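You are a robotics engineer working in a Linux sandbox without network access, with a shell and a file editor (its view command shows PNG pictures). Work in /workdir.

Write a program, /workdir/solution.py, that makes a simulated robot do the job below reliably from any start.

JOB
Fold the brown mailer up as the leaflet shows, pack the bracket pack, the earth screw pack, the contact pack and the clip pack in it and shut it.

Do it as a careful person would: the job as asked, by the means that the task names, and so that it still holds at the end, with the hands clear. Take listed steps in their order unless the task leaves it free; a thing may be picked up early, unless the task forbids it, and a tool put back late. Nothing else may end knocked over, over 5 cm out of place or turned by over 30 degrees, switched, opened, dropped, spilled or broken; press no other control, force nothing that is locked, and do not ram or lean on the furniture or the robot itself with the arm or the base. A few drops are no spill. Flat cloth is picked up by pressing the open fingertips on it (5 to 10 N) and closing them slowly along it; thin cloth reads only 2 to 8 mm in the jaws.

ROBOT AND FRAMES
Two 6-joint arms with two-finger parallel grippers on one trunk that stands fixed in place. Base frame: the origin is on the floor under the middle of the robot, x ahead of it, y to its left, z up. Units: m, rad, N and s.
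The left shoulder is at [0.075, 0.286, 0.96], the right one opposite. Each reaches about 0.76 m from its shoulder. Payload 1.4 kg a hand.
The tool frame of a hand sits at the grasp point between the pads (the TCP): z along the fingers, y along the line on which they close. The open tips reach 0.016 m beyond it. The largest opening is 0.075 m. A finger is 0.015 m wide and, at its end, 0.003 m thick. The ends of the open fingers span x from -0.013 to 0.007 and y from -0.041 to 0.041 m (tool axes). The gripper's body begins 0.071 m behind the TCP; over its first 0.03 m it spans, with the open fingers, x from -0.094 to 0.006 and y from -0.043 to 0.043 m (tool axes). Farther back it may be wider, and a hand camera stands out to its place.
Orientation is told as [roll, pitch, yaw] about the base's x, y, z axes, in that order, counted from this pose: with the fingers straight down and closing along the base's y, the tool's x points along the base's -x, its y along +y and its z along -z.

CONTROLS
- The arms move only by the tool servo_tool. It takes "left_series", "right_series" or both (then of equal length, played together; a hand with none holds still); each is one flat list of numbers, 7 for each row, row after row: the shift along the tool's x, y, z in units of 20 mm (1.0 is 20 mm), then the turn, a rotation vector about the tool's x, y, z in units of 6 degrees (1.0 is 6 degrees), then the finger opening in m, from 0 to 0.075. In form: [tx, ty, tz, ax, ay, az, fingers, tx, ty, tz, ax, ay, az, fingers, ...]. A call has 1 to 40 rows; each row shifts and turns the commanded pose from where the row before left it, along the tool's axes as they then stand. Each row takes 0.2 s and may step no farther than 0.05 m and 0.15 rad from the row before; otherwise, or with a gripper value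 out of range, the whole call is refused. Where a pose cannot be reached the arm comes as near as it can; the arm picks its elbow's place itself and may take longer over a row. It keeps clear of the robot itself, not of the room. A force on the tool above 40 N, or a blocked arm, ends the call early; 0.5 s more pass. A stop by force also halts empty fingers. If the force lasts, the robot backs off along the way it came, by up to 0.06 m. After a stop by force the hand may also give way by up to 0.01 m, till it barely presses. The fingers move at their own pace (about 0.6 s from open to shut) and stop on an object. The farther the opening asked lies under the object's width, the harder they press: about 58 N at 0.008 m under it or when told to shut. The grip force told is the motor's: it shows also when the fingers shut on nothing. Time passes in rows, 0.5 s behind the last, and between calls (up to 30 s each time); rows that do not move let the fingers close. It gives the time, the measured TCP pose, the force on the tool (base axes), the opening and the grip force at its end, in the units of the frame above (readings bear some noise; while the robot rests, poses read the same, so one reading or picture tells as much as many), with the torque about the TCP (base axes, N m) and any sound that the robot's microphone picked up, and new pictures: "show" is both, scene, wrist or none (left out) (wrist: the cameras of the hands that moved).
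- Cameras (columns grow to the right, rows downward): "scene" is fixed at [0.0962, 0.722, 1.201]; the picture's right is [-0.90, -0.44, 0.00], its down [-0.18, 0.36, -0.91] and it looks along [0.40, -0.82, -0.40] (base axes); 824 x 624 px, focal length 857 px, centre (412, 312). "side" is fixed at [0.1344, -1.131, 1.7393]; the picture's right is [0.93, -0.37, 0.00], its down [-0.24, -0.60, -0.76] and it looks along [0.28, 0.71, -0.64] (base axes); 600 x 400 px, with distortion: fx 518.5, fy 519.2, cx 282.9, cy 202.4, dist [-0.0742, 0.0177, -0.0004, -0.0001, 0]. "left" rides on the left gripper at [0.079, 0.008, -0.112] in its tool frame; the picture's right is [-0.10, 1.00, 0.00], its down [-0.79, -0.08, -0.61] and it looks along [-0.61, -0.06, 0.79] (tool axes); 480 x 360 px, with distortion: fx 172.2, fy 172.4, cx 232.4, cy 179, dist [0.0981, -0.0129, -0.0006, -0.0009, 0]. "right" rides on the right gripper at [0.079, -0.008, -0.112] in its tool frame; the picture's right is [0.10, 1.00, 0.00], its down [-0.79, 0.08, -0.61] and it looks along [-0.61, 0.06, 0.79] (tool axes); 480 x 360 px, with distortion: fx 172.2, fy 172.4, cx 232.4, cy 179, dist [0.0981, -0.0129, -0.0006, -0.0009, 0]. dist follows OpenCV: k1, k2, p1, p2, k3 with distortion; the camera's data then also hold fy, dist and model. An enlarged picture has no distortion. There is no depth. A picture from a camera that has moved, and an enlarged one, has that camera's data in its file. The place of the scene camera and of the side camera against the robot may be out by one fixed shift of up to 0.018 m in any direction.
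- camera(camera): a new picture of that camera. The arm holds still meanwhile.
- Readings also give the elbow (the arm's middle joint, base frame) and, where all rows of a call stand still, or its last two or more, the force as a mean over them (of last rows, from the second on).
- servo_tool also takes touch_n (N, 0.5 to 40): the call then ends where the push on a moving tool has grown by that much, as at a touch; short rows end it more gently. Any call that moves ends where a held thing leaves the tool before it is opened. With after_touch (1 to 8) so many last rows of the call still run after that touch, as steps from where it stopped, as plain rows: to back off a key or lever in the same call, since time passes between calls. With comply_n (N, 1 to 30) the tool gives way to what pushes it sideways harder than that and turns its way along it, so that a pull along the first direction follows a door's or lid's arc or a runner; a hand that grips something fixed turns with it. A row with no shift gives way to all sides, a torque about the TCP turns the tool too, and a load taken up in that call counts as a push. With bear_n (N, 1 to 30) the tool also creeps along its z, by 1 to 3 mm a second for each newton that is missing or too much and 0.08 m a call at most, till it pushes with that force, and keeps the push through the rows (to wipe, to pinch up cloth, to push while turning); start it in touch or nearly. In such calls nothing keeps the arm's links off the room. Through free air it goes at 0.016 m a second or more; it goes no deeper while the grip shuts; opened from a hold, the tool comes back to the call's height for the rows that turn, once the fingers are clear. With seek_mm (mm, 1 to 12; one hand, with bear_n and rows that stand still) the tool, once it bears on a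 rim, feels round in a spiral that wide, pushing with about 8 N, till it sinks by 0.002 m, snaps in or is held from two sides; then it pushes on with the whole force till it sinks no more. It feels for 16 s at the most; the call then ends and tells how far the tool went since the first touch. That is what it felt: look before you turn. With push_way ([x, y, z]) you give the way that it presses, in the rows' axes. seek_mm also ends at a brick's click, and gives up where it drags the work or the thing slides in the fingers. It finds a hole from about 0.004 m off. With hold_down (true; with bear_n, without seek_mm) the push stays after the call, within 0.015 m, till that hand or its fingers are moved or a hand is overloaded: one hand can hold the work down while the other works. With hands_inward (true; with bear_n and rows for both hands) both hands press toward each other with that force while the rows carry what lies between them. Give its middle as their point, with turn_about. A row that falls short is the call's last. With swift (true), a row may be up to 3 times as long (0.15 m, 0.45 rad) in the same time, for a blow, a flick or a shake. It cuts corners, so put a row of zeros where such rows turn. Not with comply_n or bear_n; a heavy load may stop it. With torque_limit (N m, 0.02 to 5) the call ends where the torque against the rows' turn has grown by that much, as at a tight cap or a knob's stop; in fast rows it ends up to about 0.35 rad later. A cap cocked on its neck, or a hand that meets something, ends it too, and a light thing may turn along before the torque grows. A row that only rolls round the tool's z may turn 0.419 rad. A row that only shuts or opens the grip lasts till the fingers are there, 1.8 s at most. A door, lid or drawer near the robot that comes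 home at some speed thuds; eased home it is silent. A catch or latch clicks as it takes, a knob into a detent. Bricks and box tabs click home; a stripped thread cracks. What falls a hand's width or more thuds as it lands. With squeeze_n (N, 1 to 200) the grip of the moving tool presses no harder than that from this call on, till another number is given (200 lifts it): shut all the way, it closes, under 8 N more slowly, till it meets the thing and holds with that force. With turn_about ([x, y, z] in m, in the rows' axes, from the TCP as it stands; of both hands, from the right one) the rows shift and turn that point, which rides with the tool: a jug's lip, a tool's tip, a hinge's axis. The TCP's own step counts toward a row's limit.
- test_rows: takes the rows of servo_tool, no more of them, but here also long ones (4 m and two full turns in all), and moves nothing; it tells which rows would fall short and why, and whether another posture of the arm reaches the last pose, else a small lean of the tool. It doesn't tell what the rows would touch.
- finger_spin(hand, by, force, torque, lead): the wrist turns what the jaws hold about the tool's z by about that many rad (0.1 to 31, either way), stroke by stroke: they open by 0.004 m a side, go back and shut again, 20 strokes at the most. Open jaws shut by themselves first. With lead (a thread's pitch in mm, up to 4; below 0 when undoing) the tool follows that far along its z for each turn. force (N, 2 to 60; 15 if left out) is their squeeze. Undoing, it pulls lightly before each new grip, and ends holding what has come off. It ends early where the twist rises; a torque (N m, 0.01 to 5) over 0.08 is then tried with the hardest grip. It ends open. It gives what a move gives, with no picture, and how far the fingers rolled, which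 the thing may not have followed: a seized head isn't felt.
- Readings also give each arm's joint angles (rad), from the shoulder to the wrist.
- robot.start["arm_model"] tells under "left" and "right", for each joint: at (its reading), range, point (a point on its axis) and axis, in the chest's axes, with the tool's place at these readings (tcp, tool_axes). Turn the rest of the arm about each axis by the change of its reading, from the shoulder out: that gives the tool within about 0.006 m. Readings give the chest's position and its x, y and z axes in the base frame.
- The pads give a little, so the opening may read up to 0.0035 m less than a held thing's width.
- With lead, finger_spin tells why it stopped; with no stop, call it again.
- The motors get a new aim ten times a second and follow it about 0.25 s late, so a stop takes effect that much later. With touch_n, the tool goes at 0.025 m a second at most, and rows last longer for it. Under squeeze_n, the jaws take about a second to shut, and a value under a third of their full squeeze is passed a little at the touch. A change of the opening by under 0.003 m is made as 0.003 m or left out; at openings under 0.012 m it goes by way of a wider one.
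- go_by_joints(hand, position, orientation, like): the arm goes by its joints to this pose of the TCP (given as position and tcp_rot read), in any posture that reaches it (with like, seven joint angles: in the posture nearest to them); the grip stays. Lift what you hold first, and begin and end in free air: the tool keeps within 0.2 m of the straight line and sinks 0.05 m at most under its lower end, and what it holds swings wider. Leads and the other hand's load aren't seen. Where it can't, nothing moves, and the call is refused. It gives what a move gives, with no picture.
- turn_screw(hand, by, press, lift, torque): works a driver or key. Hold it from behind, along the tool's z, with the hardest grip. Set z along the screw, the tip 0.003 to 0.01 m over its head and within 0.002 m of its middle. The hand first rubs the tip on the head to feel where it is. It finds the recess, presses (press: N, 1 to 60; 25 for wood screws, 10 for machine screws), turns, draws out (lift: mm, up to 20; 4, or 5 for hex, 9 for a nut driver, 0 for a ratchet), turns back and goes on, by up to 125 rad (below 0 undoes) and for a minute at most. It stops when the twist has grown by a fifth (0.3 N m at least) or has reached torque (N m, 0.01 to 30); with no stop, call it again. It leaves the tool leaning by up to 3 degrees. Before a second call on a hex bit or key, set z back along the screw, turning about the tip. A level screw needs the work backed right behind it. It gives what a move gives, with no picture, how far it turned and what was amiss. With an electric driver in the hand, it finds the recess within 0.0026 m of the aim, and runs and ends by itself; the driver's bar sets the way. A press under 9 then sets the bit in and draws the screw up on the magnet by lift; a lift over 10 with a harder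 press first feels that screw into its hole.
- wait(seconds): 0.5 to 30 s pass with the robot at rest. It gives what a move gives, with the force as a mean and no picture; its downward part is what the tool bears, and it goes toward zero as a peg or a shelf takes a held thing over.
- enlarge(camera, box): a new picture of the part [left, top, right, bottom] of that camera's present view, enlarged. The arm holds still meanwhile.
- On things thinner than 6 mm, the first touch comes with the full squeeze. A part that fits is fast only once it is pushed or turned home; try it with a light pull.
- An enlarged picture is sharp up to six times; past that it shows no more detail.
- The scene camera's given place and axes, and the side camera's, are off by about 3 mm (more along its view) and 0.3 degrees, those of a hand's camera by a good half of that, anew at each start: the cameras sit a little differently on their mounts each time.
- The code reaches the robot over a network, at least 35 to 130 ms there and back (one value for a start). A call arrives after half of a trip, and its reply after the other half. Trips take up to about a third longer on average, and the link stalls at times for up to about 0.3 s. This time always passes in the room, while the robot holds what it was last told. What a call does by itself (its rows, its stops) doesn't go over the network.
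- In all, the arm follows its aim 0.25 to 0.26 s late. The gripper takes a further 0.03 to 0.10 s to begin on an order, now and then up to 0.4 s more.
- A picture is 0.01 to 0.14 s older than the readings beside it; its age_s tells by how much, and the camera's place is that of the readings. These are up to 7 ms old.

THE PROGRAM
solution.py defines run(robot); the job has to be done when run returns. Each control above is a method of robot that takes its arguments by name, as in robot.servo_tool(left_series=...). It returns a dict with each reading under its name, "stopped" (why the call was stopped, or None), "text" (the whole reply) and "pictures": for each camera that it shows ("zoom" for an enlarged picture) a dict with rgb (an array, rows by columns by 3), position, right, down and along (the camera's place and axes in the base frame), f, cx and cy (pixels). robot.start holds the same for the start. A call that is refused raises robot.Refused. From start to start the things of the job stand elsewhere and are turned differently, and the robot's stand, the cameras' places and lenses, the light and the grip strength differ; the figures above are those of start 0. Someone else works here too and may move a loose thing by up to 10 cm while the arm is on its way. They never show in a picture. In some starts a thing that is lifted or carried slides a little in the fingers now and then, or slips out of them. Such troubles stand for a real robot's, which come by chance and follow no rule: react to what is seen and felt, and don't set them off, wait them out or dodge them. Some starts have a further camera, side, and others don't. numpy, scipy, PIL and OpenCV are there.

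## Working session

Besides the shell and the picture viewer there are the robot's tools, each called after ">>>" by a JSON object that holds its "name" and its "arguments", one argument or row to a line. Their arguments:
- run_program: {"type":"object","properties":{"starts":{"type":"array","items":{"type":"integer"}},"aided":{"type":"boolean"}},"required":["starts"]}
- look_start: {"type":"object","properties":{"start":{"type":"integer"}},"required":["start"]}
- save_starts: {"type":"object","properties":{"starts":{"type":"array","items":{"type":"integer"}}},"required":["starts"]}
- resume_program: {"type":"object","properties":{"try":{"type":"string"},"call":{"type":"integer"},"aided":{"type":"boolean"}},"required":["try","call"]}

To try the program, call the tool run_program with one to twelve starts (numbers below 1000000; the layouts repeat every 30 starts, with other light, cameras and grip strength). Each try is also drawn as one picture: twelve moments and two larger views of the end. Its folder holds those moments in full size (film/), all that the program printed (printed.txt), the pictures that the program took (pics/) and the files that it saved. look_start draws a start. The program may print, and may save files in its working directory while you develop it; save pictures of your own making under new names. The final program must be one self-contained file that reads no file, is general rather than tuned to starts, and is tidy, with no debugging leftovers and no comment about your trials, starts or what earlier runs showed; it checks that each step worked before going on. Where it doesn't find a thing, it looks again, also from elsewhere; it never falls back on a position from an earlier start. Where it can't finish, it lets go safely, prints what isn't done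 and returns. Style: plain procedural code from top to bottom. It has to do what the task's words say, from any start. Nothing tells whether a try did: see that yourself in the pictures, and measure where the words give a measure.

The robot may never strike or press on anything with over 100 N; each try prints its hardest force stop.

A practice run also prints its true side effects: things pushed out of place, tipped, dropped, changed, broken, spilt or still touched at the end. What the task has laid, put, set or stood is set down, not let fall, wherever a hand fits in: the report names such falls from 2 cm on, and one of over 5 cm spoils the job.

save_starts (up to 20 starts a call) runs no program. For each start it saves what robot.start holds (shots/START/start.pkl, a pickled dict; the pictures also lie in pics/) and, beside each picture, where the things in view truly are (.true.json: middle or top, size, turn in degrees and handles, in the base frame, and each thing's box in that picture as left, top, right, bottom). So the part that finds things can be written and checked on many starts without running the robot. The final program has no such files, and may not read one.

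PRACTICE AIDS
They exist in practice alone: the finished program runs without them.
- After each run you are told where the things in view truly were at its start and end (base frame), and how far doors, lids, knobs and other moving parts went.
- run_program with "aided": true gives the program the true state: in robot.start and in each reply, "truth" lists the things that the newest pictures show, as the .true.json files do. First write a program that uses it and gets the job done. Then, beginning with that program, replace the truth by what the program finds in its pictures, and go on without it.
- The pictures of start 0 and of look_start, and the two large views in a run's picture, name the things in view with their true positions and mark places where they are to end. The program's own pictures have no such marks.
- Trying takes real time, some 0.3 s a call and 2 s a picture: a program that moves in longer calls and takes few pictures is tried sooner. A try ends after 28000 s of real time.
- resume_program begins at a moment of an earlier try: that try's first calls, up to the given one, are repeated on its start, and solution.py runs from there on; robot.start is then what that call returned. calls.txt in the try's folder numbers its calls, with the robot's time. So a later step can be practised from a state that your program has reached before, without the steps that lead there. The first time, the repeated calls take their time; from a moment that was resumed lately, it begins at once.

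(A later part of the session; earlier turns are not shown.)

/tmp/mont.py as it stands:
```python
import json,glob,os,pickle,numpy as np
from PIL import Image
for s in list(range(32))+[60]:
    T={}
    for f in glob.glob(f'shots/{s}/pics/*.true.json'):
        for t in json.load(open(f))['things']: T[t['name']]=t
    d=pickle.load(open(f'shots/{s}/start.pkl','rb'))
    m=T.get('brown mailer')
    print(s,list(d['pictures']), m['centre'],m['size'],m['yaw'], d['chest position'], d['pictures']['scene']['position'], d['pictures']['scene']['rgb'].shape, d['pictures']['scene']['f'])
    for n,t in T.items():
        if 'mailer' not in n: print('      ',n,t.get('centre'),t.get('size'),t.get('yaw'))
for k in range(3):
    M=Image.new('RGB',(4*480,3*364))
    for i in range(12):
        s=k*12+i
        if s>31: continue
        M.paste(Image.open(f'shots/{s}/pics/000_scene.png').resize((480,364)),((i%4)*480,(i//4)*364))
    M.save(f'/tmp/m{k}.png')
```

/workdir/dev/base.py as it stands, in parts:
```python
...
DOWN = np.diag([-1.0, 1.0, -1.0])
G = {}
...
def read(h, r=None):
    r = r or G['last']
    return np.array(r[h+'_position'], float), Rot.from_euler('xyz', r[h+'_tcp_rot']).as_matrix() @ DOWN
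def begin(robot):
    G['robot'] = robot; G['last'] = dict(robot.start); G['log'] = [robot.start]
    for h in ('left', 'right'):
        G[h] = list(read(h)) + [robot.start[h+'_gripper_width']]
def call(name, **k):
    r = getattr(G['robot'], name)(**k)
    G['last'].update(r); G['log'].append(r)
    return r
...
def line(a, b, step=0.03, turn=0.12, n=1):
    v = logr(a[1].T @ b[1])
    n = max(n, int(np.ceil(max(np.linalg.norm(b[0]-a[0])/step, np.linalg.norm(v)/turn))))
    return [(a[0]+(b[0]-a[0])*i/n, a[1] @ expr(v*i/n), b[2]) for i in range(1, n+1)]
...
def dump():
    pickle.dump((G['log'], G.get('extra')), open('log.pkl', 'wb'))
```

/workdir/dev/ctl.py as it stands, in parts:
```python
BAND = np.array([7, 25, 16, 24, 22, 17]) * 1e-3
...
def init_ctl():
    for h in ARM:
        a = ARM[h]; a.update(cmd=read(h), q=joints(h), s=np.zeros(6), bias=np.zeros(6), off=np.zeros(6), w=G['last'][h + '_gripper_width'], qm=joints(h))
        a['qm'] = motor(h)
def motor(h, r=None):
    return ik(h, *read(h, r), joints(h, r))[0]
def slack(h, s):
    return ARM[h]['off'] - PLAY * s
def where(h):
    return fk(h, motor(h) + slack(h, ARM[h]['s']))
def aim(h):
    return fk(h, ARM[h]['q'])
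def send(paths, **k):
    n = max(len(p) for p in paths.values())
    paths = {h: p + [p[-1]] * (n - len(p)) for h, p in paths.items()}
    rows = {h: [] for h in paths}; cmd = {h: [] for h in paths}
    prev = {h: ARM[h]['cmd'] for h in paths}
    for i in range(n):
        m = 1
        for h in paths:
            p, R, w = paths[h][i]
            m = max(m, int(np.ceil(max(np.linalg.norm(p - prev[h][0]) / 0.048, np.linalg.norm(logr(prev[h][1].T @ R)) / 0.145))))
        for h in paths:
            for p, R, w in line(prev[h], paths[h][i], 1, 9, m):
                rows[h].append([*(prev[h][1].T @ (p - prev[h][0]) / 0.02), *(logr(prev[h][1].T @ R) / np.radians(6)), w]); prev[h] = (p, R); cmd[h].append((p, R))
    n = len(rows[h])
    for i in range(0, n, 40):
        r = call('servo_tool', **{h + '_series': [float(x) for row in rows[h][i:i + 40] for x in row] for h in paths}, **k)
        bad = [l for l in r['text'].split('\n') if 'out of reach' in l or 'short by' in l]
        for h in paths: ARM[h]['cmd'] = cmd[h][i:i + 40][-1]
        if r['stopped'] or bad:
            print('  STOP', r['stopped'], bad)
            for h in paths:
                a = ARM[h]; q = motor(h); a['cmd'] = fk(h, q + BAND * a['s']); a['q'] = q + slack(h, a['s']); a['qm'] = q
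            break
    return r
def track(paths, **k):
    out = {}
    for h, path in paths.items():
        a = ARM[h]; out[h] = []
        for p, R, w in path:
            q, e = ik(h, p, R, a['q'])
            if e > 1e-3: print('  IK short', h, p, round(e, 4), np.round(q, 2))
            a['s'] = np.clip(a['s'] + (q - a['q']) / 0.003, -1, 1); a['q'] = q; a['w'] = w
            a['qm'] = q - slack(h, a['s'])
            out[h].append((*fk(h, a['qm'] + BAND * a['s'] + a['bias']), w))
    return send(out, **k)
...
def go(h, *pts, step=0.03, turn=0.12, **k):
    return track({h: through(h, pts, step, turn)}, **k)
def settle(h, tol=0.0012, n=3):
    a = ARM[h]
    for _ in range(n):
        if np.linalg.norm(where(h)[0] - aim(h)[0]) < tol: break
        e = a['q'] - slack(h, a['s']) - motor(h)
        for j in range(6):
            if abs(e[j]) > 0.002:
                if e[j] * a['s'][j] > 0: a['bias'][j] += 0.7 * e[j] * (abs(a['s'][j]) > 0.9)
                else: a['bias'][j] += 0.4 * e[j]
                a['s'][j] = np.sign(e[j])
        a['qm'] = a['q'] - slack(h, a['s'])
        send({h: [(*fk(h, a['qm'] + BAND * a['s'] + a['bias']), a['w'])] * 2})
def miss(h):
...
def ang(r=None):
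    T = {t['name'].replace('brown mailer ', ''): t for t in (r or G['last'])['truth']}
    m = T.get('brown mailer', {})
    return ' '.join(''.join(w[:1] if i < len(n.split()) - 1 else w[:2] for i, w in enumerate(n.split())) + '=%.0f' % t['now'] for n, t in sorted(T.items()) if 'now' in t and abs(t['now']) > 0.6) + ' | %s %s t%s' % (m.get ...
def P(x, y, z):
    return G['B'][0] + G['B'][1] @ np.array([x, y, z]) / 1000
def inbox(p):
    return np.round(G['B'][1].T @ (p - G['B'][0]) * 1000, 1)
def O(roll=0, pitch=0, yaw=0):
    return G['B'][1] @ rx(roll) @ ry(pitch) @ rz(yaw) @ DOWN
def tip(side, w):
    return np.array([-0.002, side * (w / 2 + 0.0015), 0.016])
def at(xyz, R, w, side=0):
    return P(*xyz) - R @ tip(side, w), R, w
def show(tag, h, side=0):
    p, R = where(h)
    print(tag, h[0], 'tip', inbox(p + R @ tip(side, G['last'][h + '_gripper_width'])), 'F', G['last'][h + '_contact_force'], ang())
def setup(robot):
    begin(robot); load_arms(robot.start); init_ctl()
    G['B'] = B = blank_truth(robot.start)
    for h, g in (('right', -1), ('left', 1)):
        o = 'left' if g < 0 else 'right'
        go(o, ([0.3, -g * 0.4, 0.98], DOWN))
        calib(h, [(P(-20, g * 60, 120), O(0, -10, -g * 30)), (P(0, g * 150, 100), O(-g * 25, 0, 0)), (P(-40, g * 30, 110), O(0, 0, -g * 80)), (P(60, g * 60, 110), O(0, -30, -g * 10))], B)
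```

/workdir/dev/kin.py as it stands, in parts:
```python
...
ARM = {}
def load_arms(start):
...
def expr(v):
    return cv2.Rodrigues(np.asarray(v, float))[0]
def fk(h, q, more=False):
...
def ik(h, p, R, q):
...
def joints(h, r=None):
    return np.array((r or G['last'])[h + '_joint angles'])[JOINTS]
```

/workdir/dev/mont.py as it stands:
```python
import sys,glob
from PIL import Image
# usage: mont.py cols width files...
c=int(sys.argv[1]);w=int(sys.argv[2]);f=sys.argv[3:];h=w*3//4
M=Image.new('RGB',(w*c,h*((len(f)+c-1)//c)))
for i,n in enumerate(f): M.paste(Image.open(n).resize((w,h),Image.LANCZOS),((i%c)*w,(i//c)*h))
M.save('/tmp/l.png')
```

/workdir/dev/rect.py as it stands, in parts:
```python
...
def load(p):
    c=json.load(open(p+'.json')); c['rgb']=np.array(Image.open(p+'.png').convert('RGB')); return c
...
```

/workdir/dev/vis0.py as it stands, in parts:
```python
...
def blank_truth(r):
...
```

>>> {"name": "run_program", "arguments": {
  "starts": [20],
  "aided": true
}}

```text
start 20: the program ran to its end; ended at 129 s after 56 calls; force stops 0; side effects: so box is still touched; picture: runs/009_start20/film.png
truly, at the start (base frame, m): brown mailer middle [0.391, 0.021, 0.741], turned -93.0 degrees; bracket pack middle [0.426, 0.355, 0.752], turned -137.0 degrees; brown mailer inside top [0.395, 0.021, 0.743], turned -93.0 degrees; earth screw pack middle [0.582, 0.207, 0.749], turned -159.0 degrees; contact pack middle [0.422, -0.367, 0.75], turned -88.0 degrees; clip pack middle [0.504, -0.269, 0.749], turned 121.0 degrees; brown mailer left front ear middle [0.306, 0.153, 0.741], turned to -0.0 degrees (shut 90.0, open 0.0); brown mailer front wall middle [0.298, 0.026, 0.741], turned to 0.0 degrees (shut 90.0, open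 0.0); brown mailer left outer wall middle [0.398, 0.156, 0.741], turned to 0.0 degrees (shut 90.0, open 0.0); brown mailer right front ear middle [0.293, -0.101, 0.741], turned to -0.0 degrees (shut 90.0, open 0.0); brown mailer left wall top middle [0.399, 0.191, 0.741], turned to 0.0 degrees (shut 90.0, open 0.0); brown mailer right outer wall middle [0.384, -0.113, 0.741], turned to 0.0 degrees (shut 90.0, open 0.0); brown mailer right wall top middle [0.383, -0.148, 0.741], turned to 0.0 degrees (shut 90.0, open 0.0); brown mailer left inner wall middle [0.401, 0.225, 0.741], turned to 0.0 degrees (shut 90.0, open 0.0); brown mailer right inner wall middle [0.381, -0.182, 0.741], turned to 0.0 degrees (shut 90.0, open 0.0); brown mailer left back ear middle [0.489, 0.144, 0.741], turned to 0.0 degrees (shut 90.0, open 0.0)
truly, at the end (base frame, m): brown mailer middle [0.395, 0.025, 0.741], turned -93.0 degrees; bracket pack middle [0.426, 0.355, 0.752], turned -137.0 degrees; brown mailer inside top [0.399, 0.025, 0.743], turned -93.0 degrees; earth screw pack middle [0.582, 0.207, 0.749], turned -159.0 degrees; contact pack middle [0.422, -0.367, 0.75], turned -88.0 degrees; clip pack middle [0.504, -0.269, 0.749], turned 121.0 degrees; brown mailer right outer wall middle [0.388, -0.11, 0.742], turned to 0.0 degrees (shut 90.0, open 0.0); brown mailer front wall middle [0.303, 0.03, 0.742], turned to 0.1 degrees (shut 90.0, open 0.0); brown mailer left front ear middle [0.31, 0.157, 0.742], turned to -0.0 degrees (shut 90.0, open 0.0); brown mailer right back ear middle [0.48, -0.107, 0.742], turned to 0.0 degrees (shut 90.0, open 0.0); brown mailer right wall top middle [0.387, -0.144, 0.742], turned to -0.0 degrees (shut 90.0, open 0.0); brown mailer back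 wall middle [0.488, 0.021, 0.741], turned to 0.0 degrees (shut 90.0, open 0.0); brown mailer right front ear middle [0.297, -0.097, 0.742], turned to -0.0 degrees (shut 90.0, open 0.0); brown mailer right inner wall middle [0.385, -0.179, 0.742], turned to -0.0 degrees (shut 90.0, open 0.0); brown mailer left outer wall middle [0.402, 0.16, 0.742], turned to -0.0 degrees (shut 90.0, open 0.0); brown mailer left wall top middle [0.404, 0.195, 0.742], turned to -0.0 degrees (shut 90.0, open 0.0)
truly, parts that move: brown mailer left front ear turns from 90 (shut) to 0 (open) degrees: -0 at the start, -0 to -0 on the way, -0 at the end; brown mailer front wall turns from 90 (shut) to 0 (open) degrees: 0 at the start, 0 to 0.1 on the way, 0.1 at the end; brown mailer left outer wall turns from 90 (shut) to 0 (open) degrees: 0 at the start, 0 to 0 on the way, -0 at the end; brown mailer right front ear turns from 90 (shut) to 0 (open) degrees: -0 at the start, -0 to -0 on the way, -0 at the end; brown mailer left wall top turns from 90 (shut) to 0 (open) degrees: 0 at the start, 0 to 0 on the way, -0 at the end; brown mailer right outer wall turns from 90 (shut) to 0 (open) degrees: 0 at the start, 0 to 0 on the way, 0 at the end; brown mailer right wall top turns from 90 (shut) to 0 (open) degrees: 0 at the start, 0 to 0 on the way, -0 at the end; brown mailer left inner wall turns from 90 (shut) to 0 (open) degrees: 0 at the start, 0 to 0 on the way, 0 at the end
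right off [ 0.82 -1.71  3.94 -4.67  1.76 -0.28] [-0.7412  6.1154 -3.8146] rms 2.4954590048608
left off [ 0.2   0.87 -1.49  2.09  1.11 -0.25] [ 1.0317 -0.6825  0.1267] rms 1.9732439433416984
[ 2.9  2.2  1.8  0.7 -0.5 -0. ]
hold r tip [ 28.2 -65.5   2.2] F [-4.5, -2.8, 14.8]  | [0.392, 0.022, 0.741] -93.0 t0
down l tip [-132.2   60.1    0.7] F [-1.3, 0.9, 8.7]  | [0.393, 0.023, 0.741] -93.0 t0
in l tip [-131.2   61.4    0.7] F [-7.1, 2.3, 6.1]  | [0.393, 0.023, 0.741] -93.0 t0
(-114, 8) l tip [-124.4   61.     5.3] F [-1.7, -0.4, -2.9]  | [0.394, 0.023, 0.741] -93.0 t0
(-114, 16) l tip [-119.5   55.9   13.4] F [-0.4, -1.1, -2.9]  | [0.394, 0.024, 0.741] -93.0 t0
(-111, 24) l tip [-117.6   55.3   21.3] F [-0.7, -0.5, -3.9]  | [0.394, 0.024, 0.741] -93.0 t0
(-104, 30) l tip [-109.5   55.7   27.3] F [-1.6, -0.1, -3.9]  | [0.394, 0.024, 0.741] -93.0 t0
off l tip [-142.4   61.3   28.3] F [2.8, -3.7, -2.6]  | [0.394, 0.024, 0.741] -93.0 t0
off l tip [-139.9   59.6   29.5] F [3.3, -2.7, -1.7]  | [0.394, 0.024, 0.741] -93.0 t0
(-92, 30) l tip [-95.9  55.7  27. ] F [-1.4, 0.0, -3.6]  | [0.394, 0.024, 0.741] -93.0 t0
   off l tip [-125.    61.8   29.3] F [3.0, -3.5, -2.4]  | [0.394, 0.024, 0.741] -93.0 t0
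(-75, 40) l tip [-75.2  60.1  39.7] F [-3.3, 3.0, 0.4]  | [0.394, 0.024, 0.741] -93.0 t0
   off l tip [-125.1   62.2   29.2] F [2.7, -3.3, -1.6]  | [0.394, 0.024, 0.741] -93.0 t0
(-64, 45) l tip [-64.2  59.8  44.4] F [-4.0, 3.1, 1.3]  | [0.394, 0.024, 0.741] -93.0 t0
   off l tip [-126.2   61.9   29.4] F [3.5, -4.4, -2.1]  | [0.394, 0.024, 0.741] -93.0 t0
(-50, 45) l tip [-50.6  59.7  45. ] F [-4.4, 3.0, 1.2]  | [0.394, 0.024, 0.741] -93.0 t0
   off l tip [-125.9   61.1   29.7] F [2.6, -4.3, -2.2]  | [0.394, 0.024, 0.741] -93.0 t0
(-40, 42) l tip [-40.1  59.5  42.1] F [-3.1, 2.9, 1.1]  | [0.394, 0.024, 0.741] -93.0 t0
   off l tip [-126.3   61.1   30.5] F [3.1, -3.2, -2.4]  | [0.395, 0.024, 0.741] -93.0 t0
(-28, 33) l tip [-29.1  58.9  32.8] F [-3.5, 3.1, 0.8]  | [0.395, 0.025, 0.741] -93.0 t0
   off l tip [-126.9   61.1   29.5] F [2.4, -2.9, -2.1]  | [0.395, 0.025, 0.741] -93.0 t0
off l tip [-126.3   60.    29.9] F [1.7, -2.4, -2.4]  | [0.395, 0.025, 0.741] -93.0 t0
off l tip [-126.4   60.    30.6] F [1.3, -3.5, -1.9]  | [0.395, 0.025, 0.741] -93.0 t0
```

```bash
cd /workdir; python3 dev/mont.py 3 600 runs/009*/pics/*zoom.png $(ls runs/009*/pics/*scene.png | tail -4)
```

```text
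(no output)
```

View /tmp/l.png

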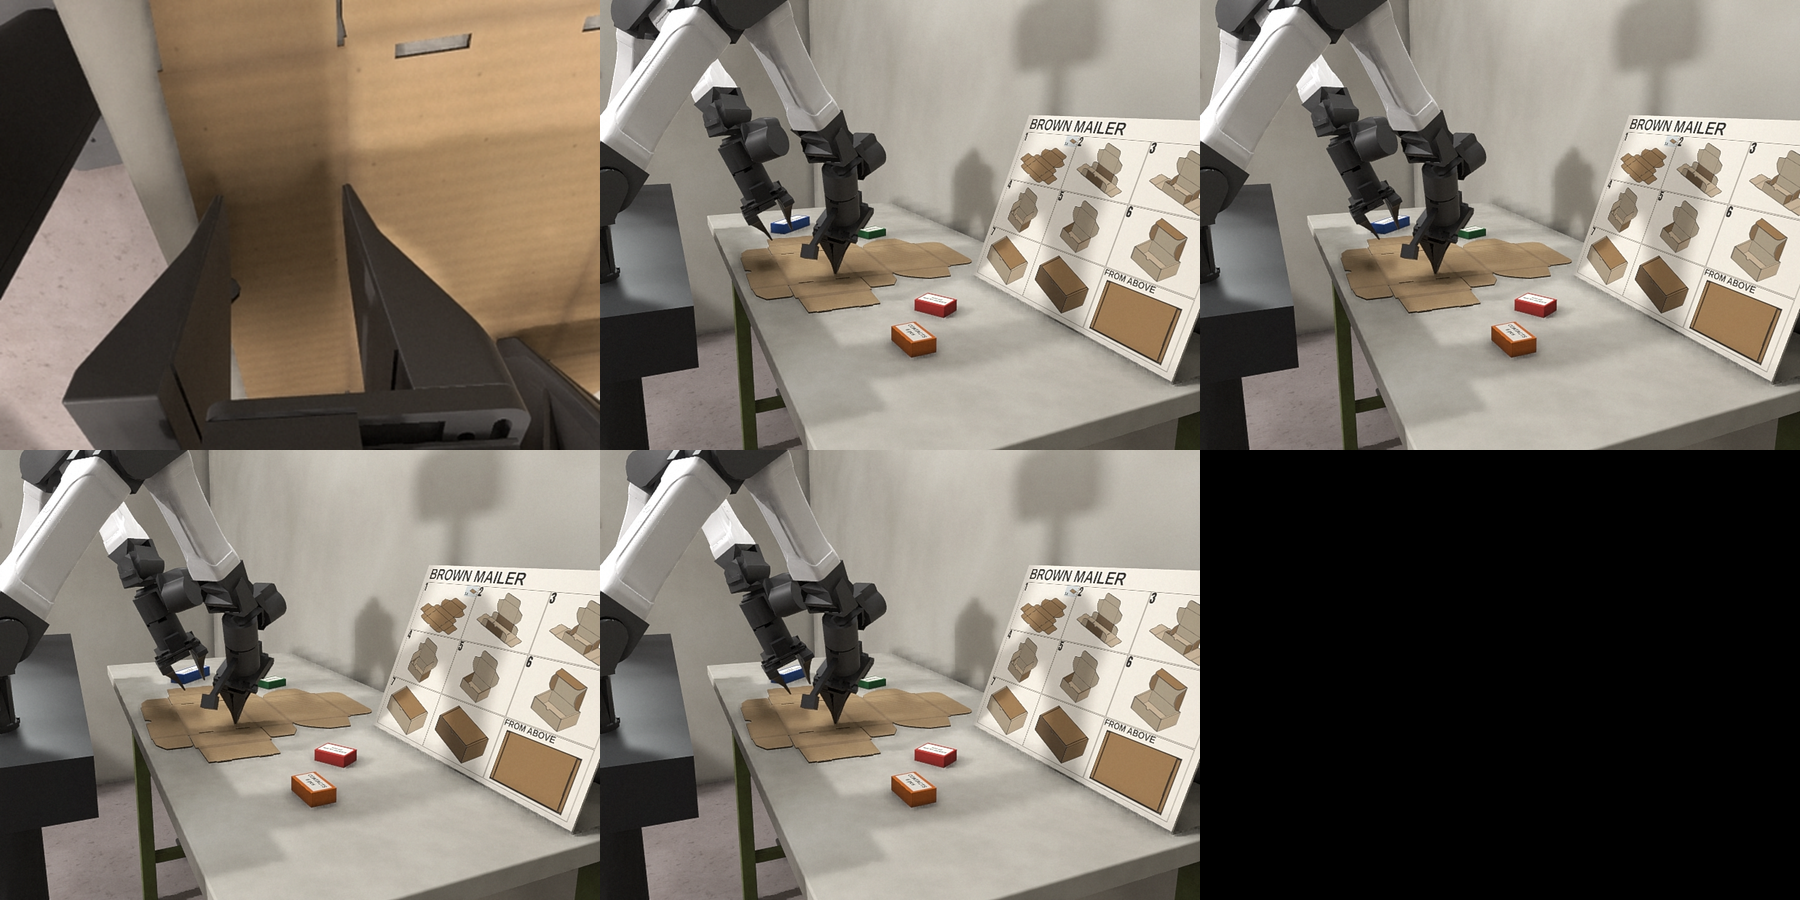

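```bash
cd /workdir; python3 - <<'E'
s=open('dev/ctl.py').read()
s=s.replace("""        if r['stopped'] or bad:
""","""        r['cmd'] = {h: ARM[h]['cmd'] for h in ARM}
        if r['stopped'] or bad:
""")
open('dev/ctl.py','w').write(s)
E
cat > dev/e3.py <<'E'
def run(robot):
    begin(robot); load_arms(robot.start); init_ctl()
    G['B'] = B = blank_truth(robot.start)
    go('right', ([0.3, -0.4, 0.98], DOWN))
    h='left'; rng=np.random.default_rng(0)
    for xy,R in (((-40,280),O(0,0,0)),((-40,60),O(-20,-15,-50))):
        go(h, at((*xy,100),R,0), at((*xy,15),R,0), at((*xy,-30),R,0))
        for i in range(14):
            go(h, at(np.array((*xy,-35))+rng.uniform(-1,1,3)*[10,10,15],R@expr(rng.normal(size=3)*.03),0))
        go(h, at((*xy,100),R,0))
    dump()
E
cat dev/base.py dev/kin.py dev/vis0.py dev/ctl.py dev/e3.py > solution.py
```

```text
(no output)
```

>>> {"name": "run_program", "arguments": {
  "starts": [21,22,23,24],
  "aided": true
}}

```text
start 21: the program ran to its end; ended at 39 s after 33 calls; force stops 8, the hardest at 49 N; side effects: none; picture: runs/010_start21/film.png
truly, at the start (base frame, m): brown mailer middle [0.419, 0.014, 0.741], turned -87.0 degrees; bracket pack middle [0.417, 0.472, 0.752], turned 6.0 degrees; brown mailer inside top [0.423, 0.015, 0.743], turned -87.0 degrees; earth screw pack middle [0.489, 0.319, 0.749], turned 88.0 degrees; contact pack middle [0.318, -0.231, 0.75], turned 158.0 degrees; clip pack middle [0.319, -0.321, 0.749], turned -91.0 degrees; brown mailer right front ear middle [0.334, -0.118, 0.741], turned to -0.0 degrees (shut 90.0, open 0.0); brown mailer right outer wall middle [0.426, -0.12, 0.741], turned to 0.0 degrees (shut 90.0, open 0.0); brown mailer left front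 ear middle [0.321, 0.137, 0.741], turned to -0.0 degrees (shut 90.0, open 0.0); brown mailer front wall middle [0.326, 0.01, 0.741], turned to 0.0 degrees (shut 90.0, open 0.0); brown mailer right wall top middle [0.428, -0.155, 0.741], turned to 0.0 degrees (shut 90.0, open 0.0); brown mailer right inner wall middle [0.429, -0.19, 0.741], turned to 0.0 degrees (shut 90.0, open 0.0); brown mailer left outer wall middle [0.412, 0.149, 0.741], turned to 0.0 degrees (shut 90.0, open 0.0); brown mailer left wall top middle [0.41, 0.184, 0.741], turned to 0.0 degrees (shut 90.0, open 0.0); brown mailer left inner wall middle [0.409, 0.218, 0.741], turned to 0.0 degrees (shut 90.0, open 0.0); brown mailer right back ear middle [0.517, -0.108, 0.741], turned to 0.0 degrees (shut 90.0, open 0.0)
truly, at the end (base frame, m): brown mailer middle [0.423, 0.011, 0.742], turned -87.0 degrees; bracket pack middle [0.417, 0.472, 0.752], turned 6.0 degrees; brown mailer inside top [0.427, 0.012, 0.743], turned -87.0 degrees; earth screw pack middle [0.489, 0.319, 0.749], turned 88.0 degrees; contact pack middle [0.318, -0.231, 0.75], turned 158.0 degrees; clip pack middle [0.319, -0.321, 0.749], turned -91.0 degrees; brown mailer front wall middle [0.331, 0.006, 0.742], turned to 0.1 degrees (shut 90.0, open 0.0); brown mailer left front ear middle [0.325, 0.134, 0.742], turned to 0.0 degrees (shut 90.0, open 0.0); brown mailer left outer wall middle [0.416, 0.146, 0.742], turned to 0.0 degrees (shut 90.0, open 0.0); brown mailer left wall top middle [0.414, 0.181, 0.742], turned to -0.0 degrees (shut 90.0, open 0.0); brown mailer left inner wall middle [0.412, 0.215, 0.742], turned to -0.0 degrees (shut 90.0, open 0.0); brown mailer back wall middle [0.516, 0.016, 0.742], turned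 to -0.0 degrees (shut 90.0, open 0.0); brown mailer left back ear middle [0.508, 0.144, 0.742], turned to 0.0 degrees (shut 90.0, open 0.0); brown mailer right front ear middle [0.339, -0.121, 0.742], turned to 0.0 degrees (shut 90.0, open 0.0); brown mailer right outer wall middle [0.431, -0.123, 0.742], turned to 0.1 degrees (shut 90.0, open 0.0); brown mailer right back ear middle [0.522, -0.111, 0.742], turned to 0.0 degrees (shut 90.0, open 0.0)
truly, parts that move: brown mailer right front ear turns from 90 (shut) to 0 (open) degrees: -0 at the start, -0 to -0 on the way, 0 at the end; brown mailer right outer wall turns from 90 (shut) to 0 (open) degrees: 0 at the start, 0 to 0.1 on the way, 0.1 at the end; brown mailer left front ear turns from 90 (shut) to 0 (open) degrees: -0 at the start, -0 to -0 on the way, 0 at the end; brown mailer front wall turns from 90 (shut) to 0 (open) degrees: 0 at the start, 0 to 0.1 on the way, 0.1 at the end; brown mailer right wall top turns from 90 (shut) to 0 (open) degrees: 0 at the start, 0 to 0 on the way, 0 at the end; brown mailer right inner wall turns from 90 (shut) to 0 (open) degrees: 0 at the start, 0 to 0 on the way, 0 at the end; brown mailer left outer wall turns from 90 (shut) to 0 (open) degrees: 0 at the start, 0 to 0 on the way, 0 at the end; brown mailer left wall top turns from 90 (shut) to 0 (open) degrees: 0 at the start, 0 to 0 on the way, -0 at the end
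  STOP stopped in row 14 (left hand): the force on the tool passed its limit at 46 N (the readings are from after the stop); the commanded pose is now the measured one []
  STOP stopped in row 1 (left hand): the force on the tool passed its limit at 46 N (the readings are from after the stop); the commanded pose is now the measured one []
  STOP stopped in row 1 (left hand): the force on the tool passed its limit at 44 N (the readings are from after the stop); the commanded pose is now the measured one []
  STOP stopped in row 2 (left hand): the force on the tool passed its limit at 40 N (the readings are from after the stop); the commanded pose is now the measured one []
  STOP stopped in row 1 (left hand): the force on the tool passed its limit at 48 N (the readings are from after the stop); the commanded pose is now the measured one []
  STOP stopped in row 2 (left hand): the force on the tool passed its limit at 40 N (the readings are from after the stop); the commanded pose is now the measured one []
  STOP stopped in row 2 (left hand): the force on the tool passed its limit at 49 N (the readings are from after the stop); the commanded pose is now the measured one []
  STOP stopped in row 2 (left hand): the force on the tool passed its limit at 49 N (the readings are from after the stop); the commanded pose is now the measured one []

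start 22: the program ran to its end; ended at 37 s after 33 calls; force stops 1, the hardest at 40 N; side effects: none; picture: runs/010_start22/film.png
truly, at the start (base frame, m): brown mailer middle [0.44, -0.013, 0.741], turned -97.0 degrees; bracket pack middle [0.455, 0.426, 0.752], turned 129.0 degrees; brown mailer inside top [0.444, -0.013, 0.743], turned -97.0 degrees; earth screw pack middle [0.561, 0.302, 0.749], turned -9.0 degrees; contact pack middle [0.425, -0.361, 0.75], turned -119.0 degrees; clip pack middle [0.616, -0.34, 0.749], turned 7.0 degrees; brown mailer left front ear middle [0.366, 0.126, 0.741], turned to -0.0 degrees (shut 90.0, open 0.0); brown mailer right front ear middle [0.333, -0.127, 0.741], turned to -0.0 degrees (shut 90.0, open 0.0); brown mailer front wall middle [0.348, -0.001, 0.741], turned to 0.0 degrees (shut 90.0, open 0.0); brown mailer left outer wall middle [0.458, 0.121, 0.741], turned to 0.0 degrees (shut 90.0, open 0.0); brown mailer right outer wall middle [0.423, -0.146, 0.741], turned to 0.0 degrees (shut 90.0, open 0.0); brown mailer right wall top middle [0.418, -0.181, 0.741], turned to 0.0 degrees (shut 90.0, open 0.0); brown mailer left wall top middle [0.462, 0.156, 0.741], turned to 0.0 degrees (shut 90.0, open 0.0); brown mailer right inner wall middle [0.414, -0.215, 0.741], turned to 0.0 degrees (shut 90.0, open 0.0); brown mailer left inner wall middle [0.467, 0.19, 0.741], turned to 0.0 degrees (shut 90.0, open 0.0); brown mailer right back ear middle [0.515, -0.151, 0.741], turned to 0.0 degrees (shut 90.0, open 0.0)
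truly, at the end (base frame, m): brown mailer middle [0.474, -0.031, 0.742], turned -96.0 degrees; bracket pack middle [0.455, 0.426, 0.752], turned 129.0 degrees; brown mailer inside top [0.478, -0.031, 0.743], turned -96.0 degrees; earth screw pack middle [0.561, 0.302, 0.749], turned -9.0 degrees; contact pack middle [0.425, -0.361, 0.75], turned -119.0 degrees; clip pack middle [0.616, -0.34, 0.749], turned 7.0 degrees; brown mailer left front ear middle [0.397, 0.106, 0.742], turned to 0.0 degrees (shut 90.0, open 0.0); brown mailer front wall middle [0.382, -0.021, 0.741], turned to 0.0 degrees (shut 90.0, open 0.0); brown mailer left outer wall middle [0.489, 0.103, 0.742], turned to 0.0 degrees (shut 90.0, open 0.0); brown mailer left wall top middle [0.493, 0.138, 0.742], turned to -0.0 degrees (shut 90.0, open 0.0); brown mailer left inner wall middle [0.497, 0.172, 0.742], turned to 0.0 degrees (shut 90.0, open 0.0); brown mailer left back ear middle [0.58, 0.085, 0.742], turned to 0.0 degrees (shut 90.0, open 0.0); brown mailer back wall middle [0.567, -0.042, 0.742], turned to -0.0 degrees (shut 90.0, open 0.0); brown mailer right front ear middle [0.369, -0.147, 0.742], turned to 0.0 degrees (shut 90.0, open 0.0); brown mailer right outer wall middle [0.459, -0.165, 0.742], turned to 0.0 degrees (shut 90.0, open 0.0); brown mailer right wall top middle [0.455, -0.2, 0.742], turned to 0.0 degrees (shut 90.0, open 0.0)
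truly, parts that move: brown mailer left front ear turns from 90 (shut) to 0 (open) degrees: -0 at the start, -0 to -0 on the way, 0 at the end; brown mailer right front ear turns from 90 (shut) to 0 (open) degrees: -0 at the start, -0 to -0 on the way, 0 at the end; brown mailer front wall turns from 90 (shut) to 0 (open) degrees: 0 at the start, 0 to 0.1 on the way, 0 at the end; brown mailer left outer wall turns from 90 (shut) to 0 (open) degrees: 0 at the start, 0 to 0 on the way, 0 at the end; brown mailer right outer wall turns from 90 (shut) to 0 (open) degrees: 0 at the start, 0 to 0.1 on the way, 0 at the end; brown mailer right wall top turns from 90 (shut) to 0 (open) degrees: 0 at the start, 0 to 0 on the way, 0 at the end; brown mailer left wall top turns from 90 (shut) to 0 (open) degrees: 0 at the start, 0 to 0 on the way, -0 at the end; brown mailer right inner wall turns from 90 (shut) to 0 (open) degrees: 0 at the start, 0 to 0 on the way, 0 at the end
  STOP stopped in row 1 (left hand): the force on the tool passed its limit at 40 N (the readings are from after the stop); the commanded pose is now the measured one []

start 23: the program crashed; ended at 0 s after 1 calls; force stops 0; side effects: none; picture: runs/010_start23/film.png
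truly, at the start (base frame, m): brown mailer middle [0.352, -0.01, 0.741], turned -85.0 degrees; bracket pack middle [0.356, 0.395, 0.752], turned -71.0 degrees; brown mailer inside top [0.356, -0.01, 0.743], turned -85.0 degrees; earth screw pack middle [0.414, 0.287, 0.749], turned -92.0 degrees; contact pack middle [0.285, -0.48, 0.75], turned -82.0 degrees; clip pack middle [0.502, -0.225, 0.749], turned 70.0 degrees; brown mailer left inner wall middle [0.333, 0.193, 0.741], turned to 0.0 degrees (shut 90.0, open 0.0); brown mailer left wall top middle [0.336, 0.159, 0.741], turned to 0.0 degrees (shut 90.0, open 0.0); brown mailer left outer wall middle [0.339, 0.124, 0.741], turned to 0.0 degrees (shut 90.0, open 0.0); brown mailer left back ear middle [0.431, 0.125, 0.741], turned to 0.0 degrees (shut 90.0, open 0.0); brown mailer left front ear middle [0.249, 0.108, 0.741], turned to -0.0 degrees (shut 90.0, open 0.0); brown mailer left lid wing middle [0.526, 0.122, 0.741], turned to 0.0 degrees (shut 90.0, open 0.0); brown mailer back wall middle [0.445, -0.001, 0.741], turned to -0.0 degrees (shut 90.0, open 0.0); brown mailer front wall middle [0.259, -0.019, 0.741], turned to 0.0 degrees (shut 90.0, open 0.0); brown mailer lid middle [0.535, 0.007, 0.741], turned to -0.0 degrees (shut 90.0, open 0.0); brown mailer right inner wall middle [0.371, -0.213, 0.741], turned to 0.0 degrees (shut 90.0, open 0.0)
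truly, at the end (base frame, m): brown mailer middle [0.352, -0.01, 0.741], turned -85.0 degrees; bracket pack middle [0.356, 0.395, 0.752], turned -71.0 degrees; brown mailer inside top [0.356, -0.01, 0.743], turned -85.0 degrees; earth screw pack middle [0.414, 0.287, 0.749], turned -92.0 degrees; contact pack middle [0.285, -0.48, 0.75], turned -82.0 degrees; clip pack middle [0.502, -0.225, 0.749], turned 70.0 degrees; brown mailer left inner wall middle [0.333, 0.193, 0.741], turned to 0.0 degrees (shut 90.0, open 0.0); brown mailer left wall top middle [0.336, 0.159, 0.741], turned to 0.0 degrees (shut 90.0, open 0.0); brown mailer left outer wall middle [0.339, 0.124, 0.741], turned to 0.0 degrees (shut 90.0, open 0.0); brown mailer left back ear middle [0.431, 0.125, 0.741], turned to 0.0 degrees (shut 90.0, open 0.0); brown mailer left front ear middle [0.249, 0.108, 0.741], turned to -0.0 degrees (shut 90.0, open 0.0); brown mailer left lid wing middle [0.526, 0.122, 0.741], turned to 0.0 degrees (shut 90.0, open 0.0); brown mailer back wall middle [0.445, -0.001, 0.741], turned to -0.0 degrees (shut 90.0, open 0.0); brown mailer front wall middle [0.259, -0.019, 0.741], turned to 0.0 degrees (shut 90.0, open 0.0); brown mailer lid middle [0.535, 0.007, 0.741], turned to -0.0 degrees (shut 90.0, open 0.0); brown mailer right inner wall middle [0.371, -0.213, 0.741], turned to 0.0 degrees (shut 90.0, open 0.0)
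truly, parts that move: brown mailer left inner wall turns from 90 (shut) to 0 (open) degrees: 0 at the start, 0 to 0 on the way, 0 at the end; brown mailer left wall top turns from 90 (shut) to 0 (open) degrees: 0 at the start, 0 to 0 on the way, 0 at the end; brown mailer left outer wall turns from 90 (shut) to 0 (open) degrees: 0 at the start, 0 to 0 on the way, 0 at the end; brown mailer left back ear turns from 90 (shut) to 0 (open) degrees: 0 at the start, 0 to 0 on the way, 0 at the end; brown mailer left front ear turns from 90 (shut) to 0 (open) degrees: -0 at the start, -0 to -0 on the way, -0 at the end; brown mailer left lid wing turns from 90 (shut) to 0 (open) degrees: 0 at the start, 0 to 0 on the way, 0 at the end; brown mailer back wall turns from 90 (shut) to 0 (open) degrees: -0 at the start, -0 to -0 on the way, -0 at the end; brown mailer front wall turns from 90 (shut) to 0 (open) degrees: 0 at the start, 0 to 0 on the way, 0 at the end
Traceback (most recent call last):
  File "solution.py", line 290, in run
    go('right', ([0.3, -0.4, 0.98], DOWN))
    ~~^^^^^^^^^^^^^^^^^^^^^^^^^^^^^^^^^^^^
  File "solution.py", line 230, in go
    return track({h: through(h, pts, step, turn)}, **k)
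  File "solution.py", line 222, in track
    return send(out, **k)
  File "solution.py", line 202, in send
    r = call('servo_tool', **{h + '_series': [float(x) for row in rows[h][i:i + 40] for x in row] for h in paths}, **k)
  File "solution.py", line 19, in call
    r = getattr(G['robot'], name)(**k)
Refused: 0.0752 is not a number from 0 to 0.075

start 24: the program ran to its end; ended at 38 s after 33 calls; force stops 4, the hardest at 46 N; side effects: none; picture: runs/010_start24/film.png
truly, at the start (base frame, m): brown mailer middle [0.398, 0.05, 0.741], turned -99.0 degrees; bracket pack middle [0.396, 0.438, 0.752], turned -159.0 degrees; brown mailer inside top [0.402, 0.05, 0.743], turned -99.0 degrees; earth screw pack middle [0.48, 0.346, 0.749], turned 135.0 degrees; contact pack middle [0.325, -0.294, 0.75], turned 144.0 degrees; clip pack middle [0.493, -0.268, 0.749], turned -131.0 degrees; brown mailer right front ear middle [0.288, -0.062, 0.741], turned to -0.0 degrees (shut 90.0, open 0.0); brown mailer right outer wall middle [0.378, -0.083, 0.741], turned to 0.0 degrees (shut 90.0, open 0.0); brown mailer right wall top middle [0.372, -0.118, 0.741], turned to 0.0 degrees (shut 90.0, open 0.0); brown mailer right inner wall middle [0.367, -0.152, 0.741], turned to 0.0 degrees (shut 90.0, open 0.0); brown mailer front wall middle [0.306, 0.064, 0.741], turned to 0.0 degrees (shut 90.0, open 0.0); brown mailer left front ear middle [0.326, 0.19, 0.741], turned to -0.0 degrees (shut 90.0, open 0.0); brown mailer right back ear middle [0.469, -0.089, 0.741], turned to 0.0 degrees (shut 90.0, open 0.0); brown mailer left outer wall middle [0.418, 0.184, 0.741], turned to 0.0 degrees (shut 90.0, open 0.0); brown mailer left wall top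 middle [0.423, 0.218, 0.741], turned to 0.0 degrees (shut 90.0, open 0.0); brown mailer left inner wall middle [0.429, 0.252, 0.741], turned to 0.0 degrees (shut 90.0, open 0.0)
truly, at the end (base frame, m): brown mailer middle [0.421, 0.035, 0.742], turned -99.0 degrees; bracket pack middle [0.396, 0.438, 0.752], turned -159.0 degrees; brown mailer inside top [0.425, 0.035, 0.743], turned -99.0 degrees; earth screw pack middle [0.48, 0.346, 0.749], turned 135.0 degrees; contact pack middle [0.325, -0.294, 0.75], turned 144.0 degrees; clip pack middle [0.493, -0.268, 0.749], turned -131.0 degrees; brown mailer left front ear middle [0.349, 0.175, 0.742], turned to 0.0 degrees (shut 90.0, open 0.0); brown mailer front wall middle [0.329, 0.049, 0.742], turned to 0.1 degrees (shut 90.0, open 0.0); brown mailer left outer wall middle [0.441, 0.169, 0.742], turned to 0.0 degrees (shut 90.0, open 0.0); brown mailer left wall top middle [0.446, 0.203, 0.742], turned to -0.0 degrees (shut 90.0, open 0.0); brown mailer left inner wall middle [0.452, 0.237, 0.742], turned to -0.0 degrees (shut 90.0, open 0.0); brown mailer left back ear middle [0.531, 0.148, 0.742], turned to 0.0 degrees (shut 90.0, open 0.0); brown mailer back wall middle [0.513, 0.022, 0.742], turned to -0.0 degrees (shut 90.0, open 0.0); brown mailer right front ear middle [0.312, -0.077, 0.742], turned to 0.1 degrees (shut 90.0, open 0.0); brown mailer right outer wall middle [0.401, -0.098, 0.742], turned to 0.0 degrees (shut 90.0, open 0.0); brown mailer right wall top middle [0.396, -0.133, 0.742], turned to 0.0 degrees (shut 90.0, open 0.0)
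truly, parts that move: brown mailer right front ear turns from 90 (shut) to 0 (open) degrees: -0 at the start, -0 to 0.1 on the way, 0.1 at the end; brown mailer right outer wall turns from 90 (shut) to 0 (open) degrees: 0 at the start, 0 to 0.1 on the way, 0 at the end; brown mailer right wall top turns from 90 (shut) to 0 (open) degrees: 0 at the start, 0 to 0 on the way, 0 at the end; brown mailer right inner wall turns from 90 (shut) to 0 (open) degrees: 0 at the start, 0 to 0 on the way, 0 at the end; brown mailer front wall turns from 90 (shut) to 0 (open) degrees: 0 at the start, 0 to 0.1 on the way, 0.1 at the end; brown mailer left front ear turns from 90 (shut) to 0 (open) degrees: -0 at the start, -0 to -0 on the way, 0 at the end; brown mailer right back ear turns from 90 (shut) to 0 (open) degrees: 0 at the start, 0 to 0 on the way, 0 at the end; brown mailer left outer wall turns from 90 (shut) to 0 (open) degrees: 0 at the start, 0 to 0 on the way, 0 at the end
  STOP stopped in row 14 (left hand): the force on the tool passed its limit at 40 N (the readings are from after the stop); the commanded pose is now the measured one []
  STOP stopped in row 1 (left hand): the force on the tool passed its limit at 46 N (the readings are from after the stop); the commanded pose is now the measured one []
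  STOP stopped in row 1 (left hand): the force on the tool passed its limit at 46 N (the readings are from after the stop); the commanded pose is now the measured one []
  STOP stopped in row 1 (left hand): the force on the tool passed its limit at 42 N (the readings are from after the stop); the commanded pose is now the measured one []
```

```bash
cd /workdir; cat > /tmp/t.py <<'E'
for f in ('base','kin','vis0'): exec(open(f'dev/{f}.py').read())
from scipy.optimize import least_squares
import glob
for f in sorted(glob.glob('runs/010*/log.pkl')):
    log,ex=pickle.load(open(f,'rb')); load_arms(log[0]); h='left'; D=[]
    for r in log[2:]:
        q=ik(h,*read(h,r),joints(h,r))[0]; qc=ik(h,*r['cmd'][h],q)[0]; J=fk(h,q,True)[2]
        D.append((qc-q,J,np.r_[r['left_contact_force'],r['left_wrist_torque']]))
    def g(x):
        o=[]
        for e,J,W in D:
            S=np.diag([1,1,1,x[6],x[6],x[6]]); Js=S@J
            Wp=-S@np.linalg.solve(Js@Js.T+x[7]**2*np.eye(6),Js@(x[:6]*e))
            o.append((Wp-W)/[.6,.6,.6,.02,.02,.02])
        return np.concatenate(o)
    S=least_squares(g,[80,80,80,10,10,10,.3,.02]); print(f,S.x,np.sqrt(np.mean(S.fun**2)),log[-1]['t'])
E
python3 /tmp/t.py
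```

```text
runs/010_start21/log.pkl [ -3.1246  17.6739  -8.9056   5.144    1.4084   2.3669 131.178    0.0674] 13.050272679668918 38.7
runs/010_start22/log.pkl [  2.0531   7.9923  -1.6995   1.3262   0.9569   2.6448 134.0795  -0.1605] 11.919830006066633 37.2
runs/010_start24/log.pkl [ -0.1664  10.047   -4.8269   3.4681   1.6574   2.3225 132.5206  -0.0468] 12.205172379165226 37.6
```

```bash
cd /workdir; cat > /tmp/t.py <<'E'
for f in ('base','kin','vis0'): exec(open(f'dev/{f}.py').read())
import glob
log,ex=pickle.load(open('runs/010_start22/log.pkl','rb')); load_arms(log[0]); h='left'
for r in log[2:16]:
    q=ik(h,*read(h,r),joints(h,r))[0]; qc=ik(h,*r['cmd'][h],q)[0]; J=fk(h,q,True)[2]
    W=np.r_[r['left_contact_force'],r['left_wrist_torque']]
    print(np.round((qc-q)*1000),W,np.round(-J.T@W,2),bool(r['stopped']))
print(np.round(J,2))
E
python3 /tmp/t.py
```

```text
[  -4.   94.   16. -128.   11.  -13.] [-4.8   0.2  19.8  -0.1   0.05  0.09] [ 0.06  5.83  1.15 -2.22  0.03 -0.09] False
[  19.  132.   28. -196.  -37.   -8.] [-5.8   3.6  30.6  -0.06 -0.05  0.1 ] [ 1.26  9.39  2.38 -3.02 -0.66  0.05] False
[  -6.   42.   37. -120.   23.   18.] [ 3.1  -0.7  14.   -0.1   0.05 -0.12] [-0.31  5.45  3.31 -0.03  0.04  0.14] False
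[  25.   52.   -5. -108.  -68.   42.] [-8.5   6.   10.4  -0.02 -0.02 -0.11] [ 1.86  1.78 -1.87 -2.71 -0.94  0.35] False
[  -6.  117.   66. -217.  -53.  -30.] [ 1.2  -0.3  29.1   0.13  0.16  0.14] [ 0.06 10.15  4.76 -1.39 -0.08 -0.18] False
[ 14.  14.  -6. -71.   1.  30.] [-3.2   1.8   2.6  -0.06  0.09 -0.08] [ 0.49  0.13 -0.98 -1.02 -0.2   0.15] False
[  -6.  112.   16. -206.  -49.  -22.] [-8.8   1.2  23.9  -0.03 -0.34  0.05] [ 0.27  6.86  0.55 -3.2  -0.16 -0.05] False
[ -10.   21.   26. -116.   -8.  -38.] [2.7  0.1  9.6  0.06 0.13 0.11] [ 0.21  3.75  2.44  0.09 -0.03 -0.12] False
[  12.   95.   12. -128.   -7.   25.] [-7.    1.9  18.2  -0.12 -0.28 -0.04] [ 0.47  5.17  0.26 -2.61 -0.3   0.09] False
[ -21.   28.   39. -115.   17.   12.] [ 2.8  -2.5  12.1   0.01  0.14 -0.08] [-0.93  4.67  2.93  0.02  0.25  0.02] False
[   1.   94.   52. -170.  -80.   43.] [ 2.6   1.8  25.7   0.08  0.12 -0.11] [ 0.62  9.27  4.87 -0.71 -0.59  0.24] False
[  13.  115.   21. -151.  -19.   26.] [-5.6   1.7  25.9  -0.1  -0.28 -0.03] [ 0.44  8.1   1.99 -2.57 -0.4   0.13] False
[ -21.   56.   43. -159.   24.  -39.] [ 2.3  -5.9  18.1   0.    0.12  0.12] [-1.99  6.75  3.8  -0.34  0.71 -0.3 ] False
[ -11.   89.   12. -113.   -2.   14.] [-6.5  -0.3  18.    0.03 -0.29 -0.1 ] [-0.36  5.24  0.48 -2.46  0.14  0.04] False
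[[-0.02 -0.2  -0.37 -0.23  0.01 -0.  ]
 [-0.37  0.01  0.02  0.01  0.17 -0.04]
 [-0.   -0.35 -0.14  0.07 -0.01  0.  ]
 [ 0.    0.05  0.05  0.05  0.99  0.1 ]
 [ 0.    1.    1.    1.   -0.05  0.03]
 [-1.    0.    0.    0.   -0.1   0.99]]
```

```bash
cd /workdir
python3 - <<'E'
s=open('dev/ctl.py').read()
s=s.replace("w=G['last'][h + '_gripper_width'], qm","w=min(0.075, G['last'][h + '_gripper_width']), F=np.zeros(3), pt=np.array([-0.002,0,0.016]), qm")
s=s[:s.index('def track(')]+'''KP = np.array([80, 80, 80, 10, 10, 10.])
def command(h):
    a = ARM[h]; a['qm'] = a['q'] - slack(h, a['s'])
    _, R, J, _ = fk(h, a['q'], True)
    tau = J.T @ np.r_[a['F'], np.cross(R @ a['pt'], a['F'])]
    return (*fk(h, a['qm'] + BAND * a['s'] + a['bias'] + tau / KP), a['w'])
def track(paths, **k):
    out = {}
    for h, path in paths.items():
        a = ARM[h]; out[h] = []
        for p, R, w, F in path:
            q, e = ik(h, p, R, a['q'])
            if e > 1e-3: print('  IK short', h, p, round(e, 4), np.round(q, 2))
            a['s'] = np.clip(a['s'] + (q - a['q']) / 0.003, -1, 1); a['q'] = q; a['w'] = w; a['F'] = F
            out[h].append(command(h))
    return send(out, **k)
def through(h, pts, step=0.03, turn=0.12):
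    cur = (*aim(h), ARM[h]['w'], ARM[h]['F']); out = []
    for b in pts:
        b = (np.array(b[0], float), cur[1] if len(b) < 2 or b[1] is None else b[1], cur[2] if len(b) < 3 else b[2], np.zeros(3) if len(b) < 4 else b[3])
        L = line(cur, b, step, turn, int(np.ceil(np.linalg.norm(b[3] - cur[3]) / 4 + 1e-9)))
        out += [(*x, cur[3] + (b[3] - cur[3]) * (i + 1) / len(L)) for i, x in enumerate(L)]; cur = b
    return out
'''+s[s.index('def go('):]
s=s.replace("""        a['qm'] = a['q'] - slack(h, a['s'])
        send({h: [(*fk(h, a['qm'] + BAND * a['s'] + a['bias']), a['w'])] * 2})""","""        send({h: [command(h)] * 2})""")
s=s.replace("""def at(xyz, R, w, side=0):
    return P(*xyz) - R @ tip(side, w), R, w""","""def at(xyz, R, w, side=0, F=(0, 0, 0)):
    return P(*xyz) - R @ tip(side, w), R, w, G['B'][1] @ np.array(F, float)
def tipat(h, side=0):
    p, R = where(h)
    return inbox(p + R @ tip(side, ARM[h]['w']))
def hold(h, x, y, R, f=18, w=0):
    go(h, at((x, y, 90), R, w), at((x, y, 12), R, w)); settle(h, 0.002)
    go(h, at((x, y, 0), R, w), step=0.004)
    ARM[h]['q'] = motor(h) + slack(h, ARM[h]['s'])
    go(h, (*aim(h), w, np.array([0, 0, -f])))""")
open('dev/ctl.py','w').write(s)
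E
cat > dev/e3.py <<'E'
def run(robot):
    setup(robot)
    go('left', at((-140,60,100),O(0,-10,-90),0.04,-1))
    hold('right',25,-30,O(25,-10,50)); show('hold','right')
    h='left'; R=O(0,-6,-90); w=0.04; Y=40
    A=lambda x,z,R=R,F=0: at((x,Y,z),R,w,-1,(F,0,0))
    go(h, A(-130,30), A(-130,6)); settle(h)
    go(h, A(-130,-2),step=.003); show('down',h,-1); z0=tipat(h,-1)[2]
    go(h, A(-125,z0+.5),step=.002); show('in',h,-1)
    go(h, A(-126,z0+.5,F=4),step=.002); show('in',h,-1)
    for x,z in ((-126,6),(-124,14),(-120,22),(-110,30)):
        go(h, A(x,z,F=4),step=.004); show((x,z),h,-1)
    call('enlarge',camera='left',box=[120,80,360,260])
    go(h, A(-140,30)); show('off',h,-1)
    call('wait',seconds=3); show('off',h,-1)
    if 'fwa=' not in ang(): return
    R2=O(0,-25,-90)
    go(h, A(-140,4,R2))
    for pts in ([(-120,4),(-105,20),(-92,30)],[(-75,40)],[(-64,45)],[(-50,45)],[(-40,42)],[(-28,33)]):
        go(h, *[A(x,z,R2) for x,z in pts],step=.008); show(pts[-1],h,-1)
        if pts[-1][0]>-60: call('camera',camera='scene')
        go(h, A(-80,45,R2),A(-125,30,R2),step=.015); show('   off',h,-1)
    call('wait',seconds=10); show('off',h,-1)
    dump()
E
cat dev/base.py dev/kin.py dev/vis0.py dev/ctl.py dev/e3.py > solution.py
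```

```text
(no output)
```

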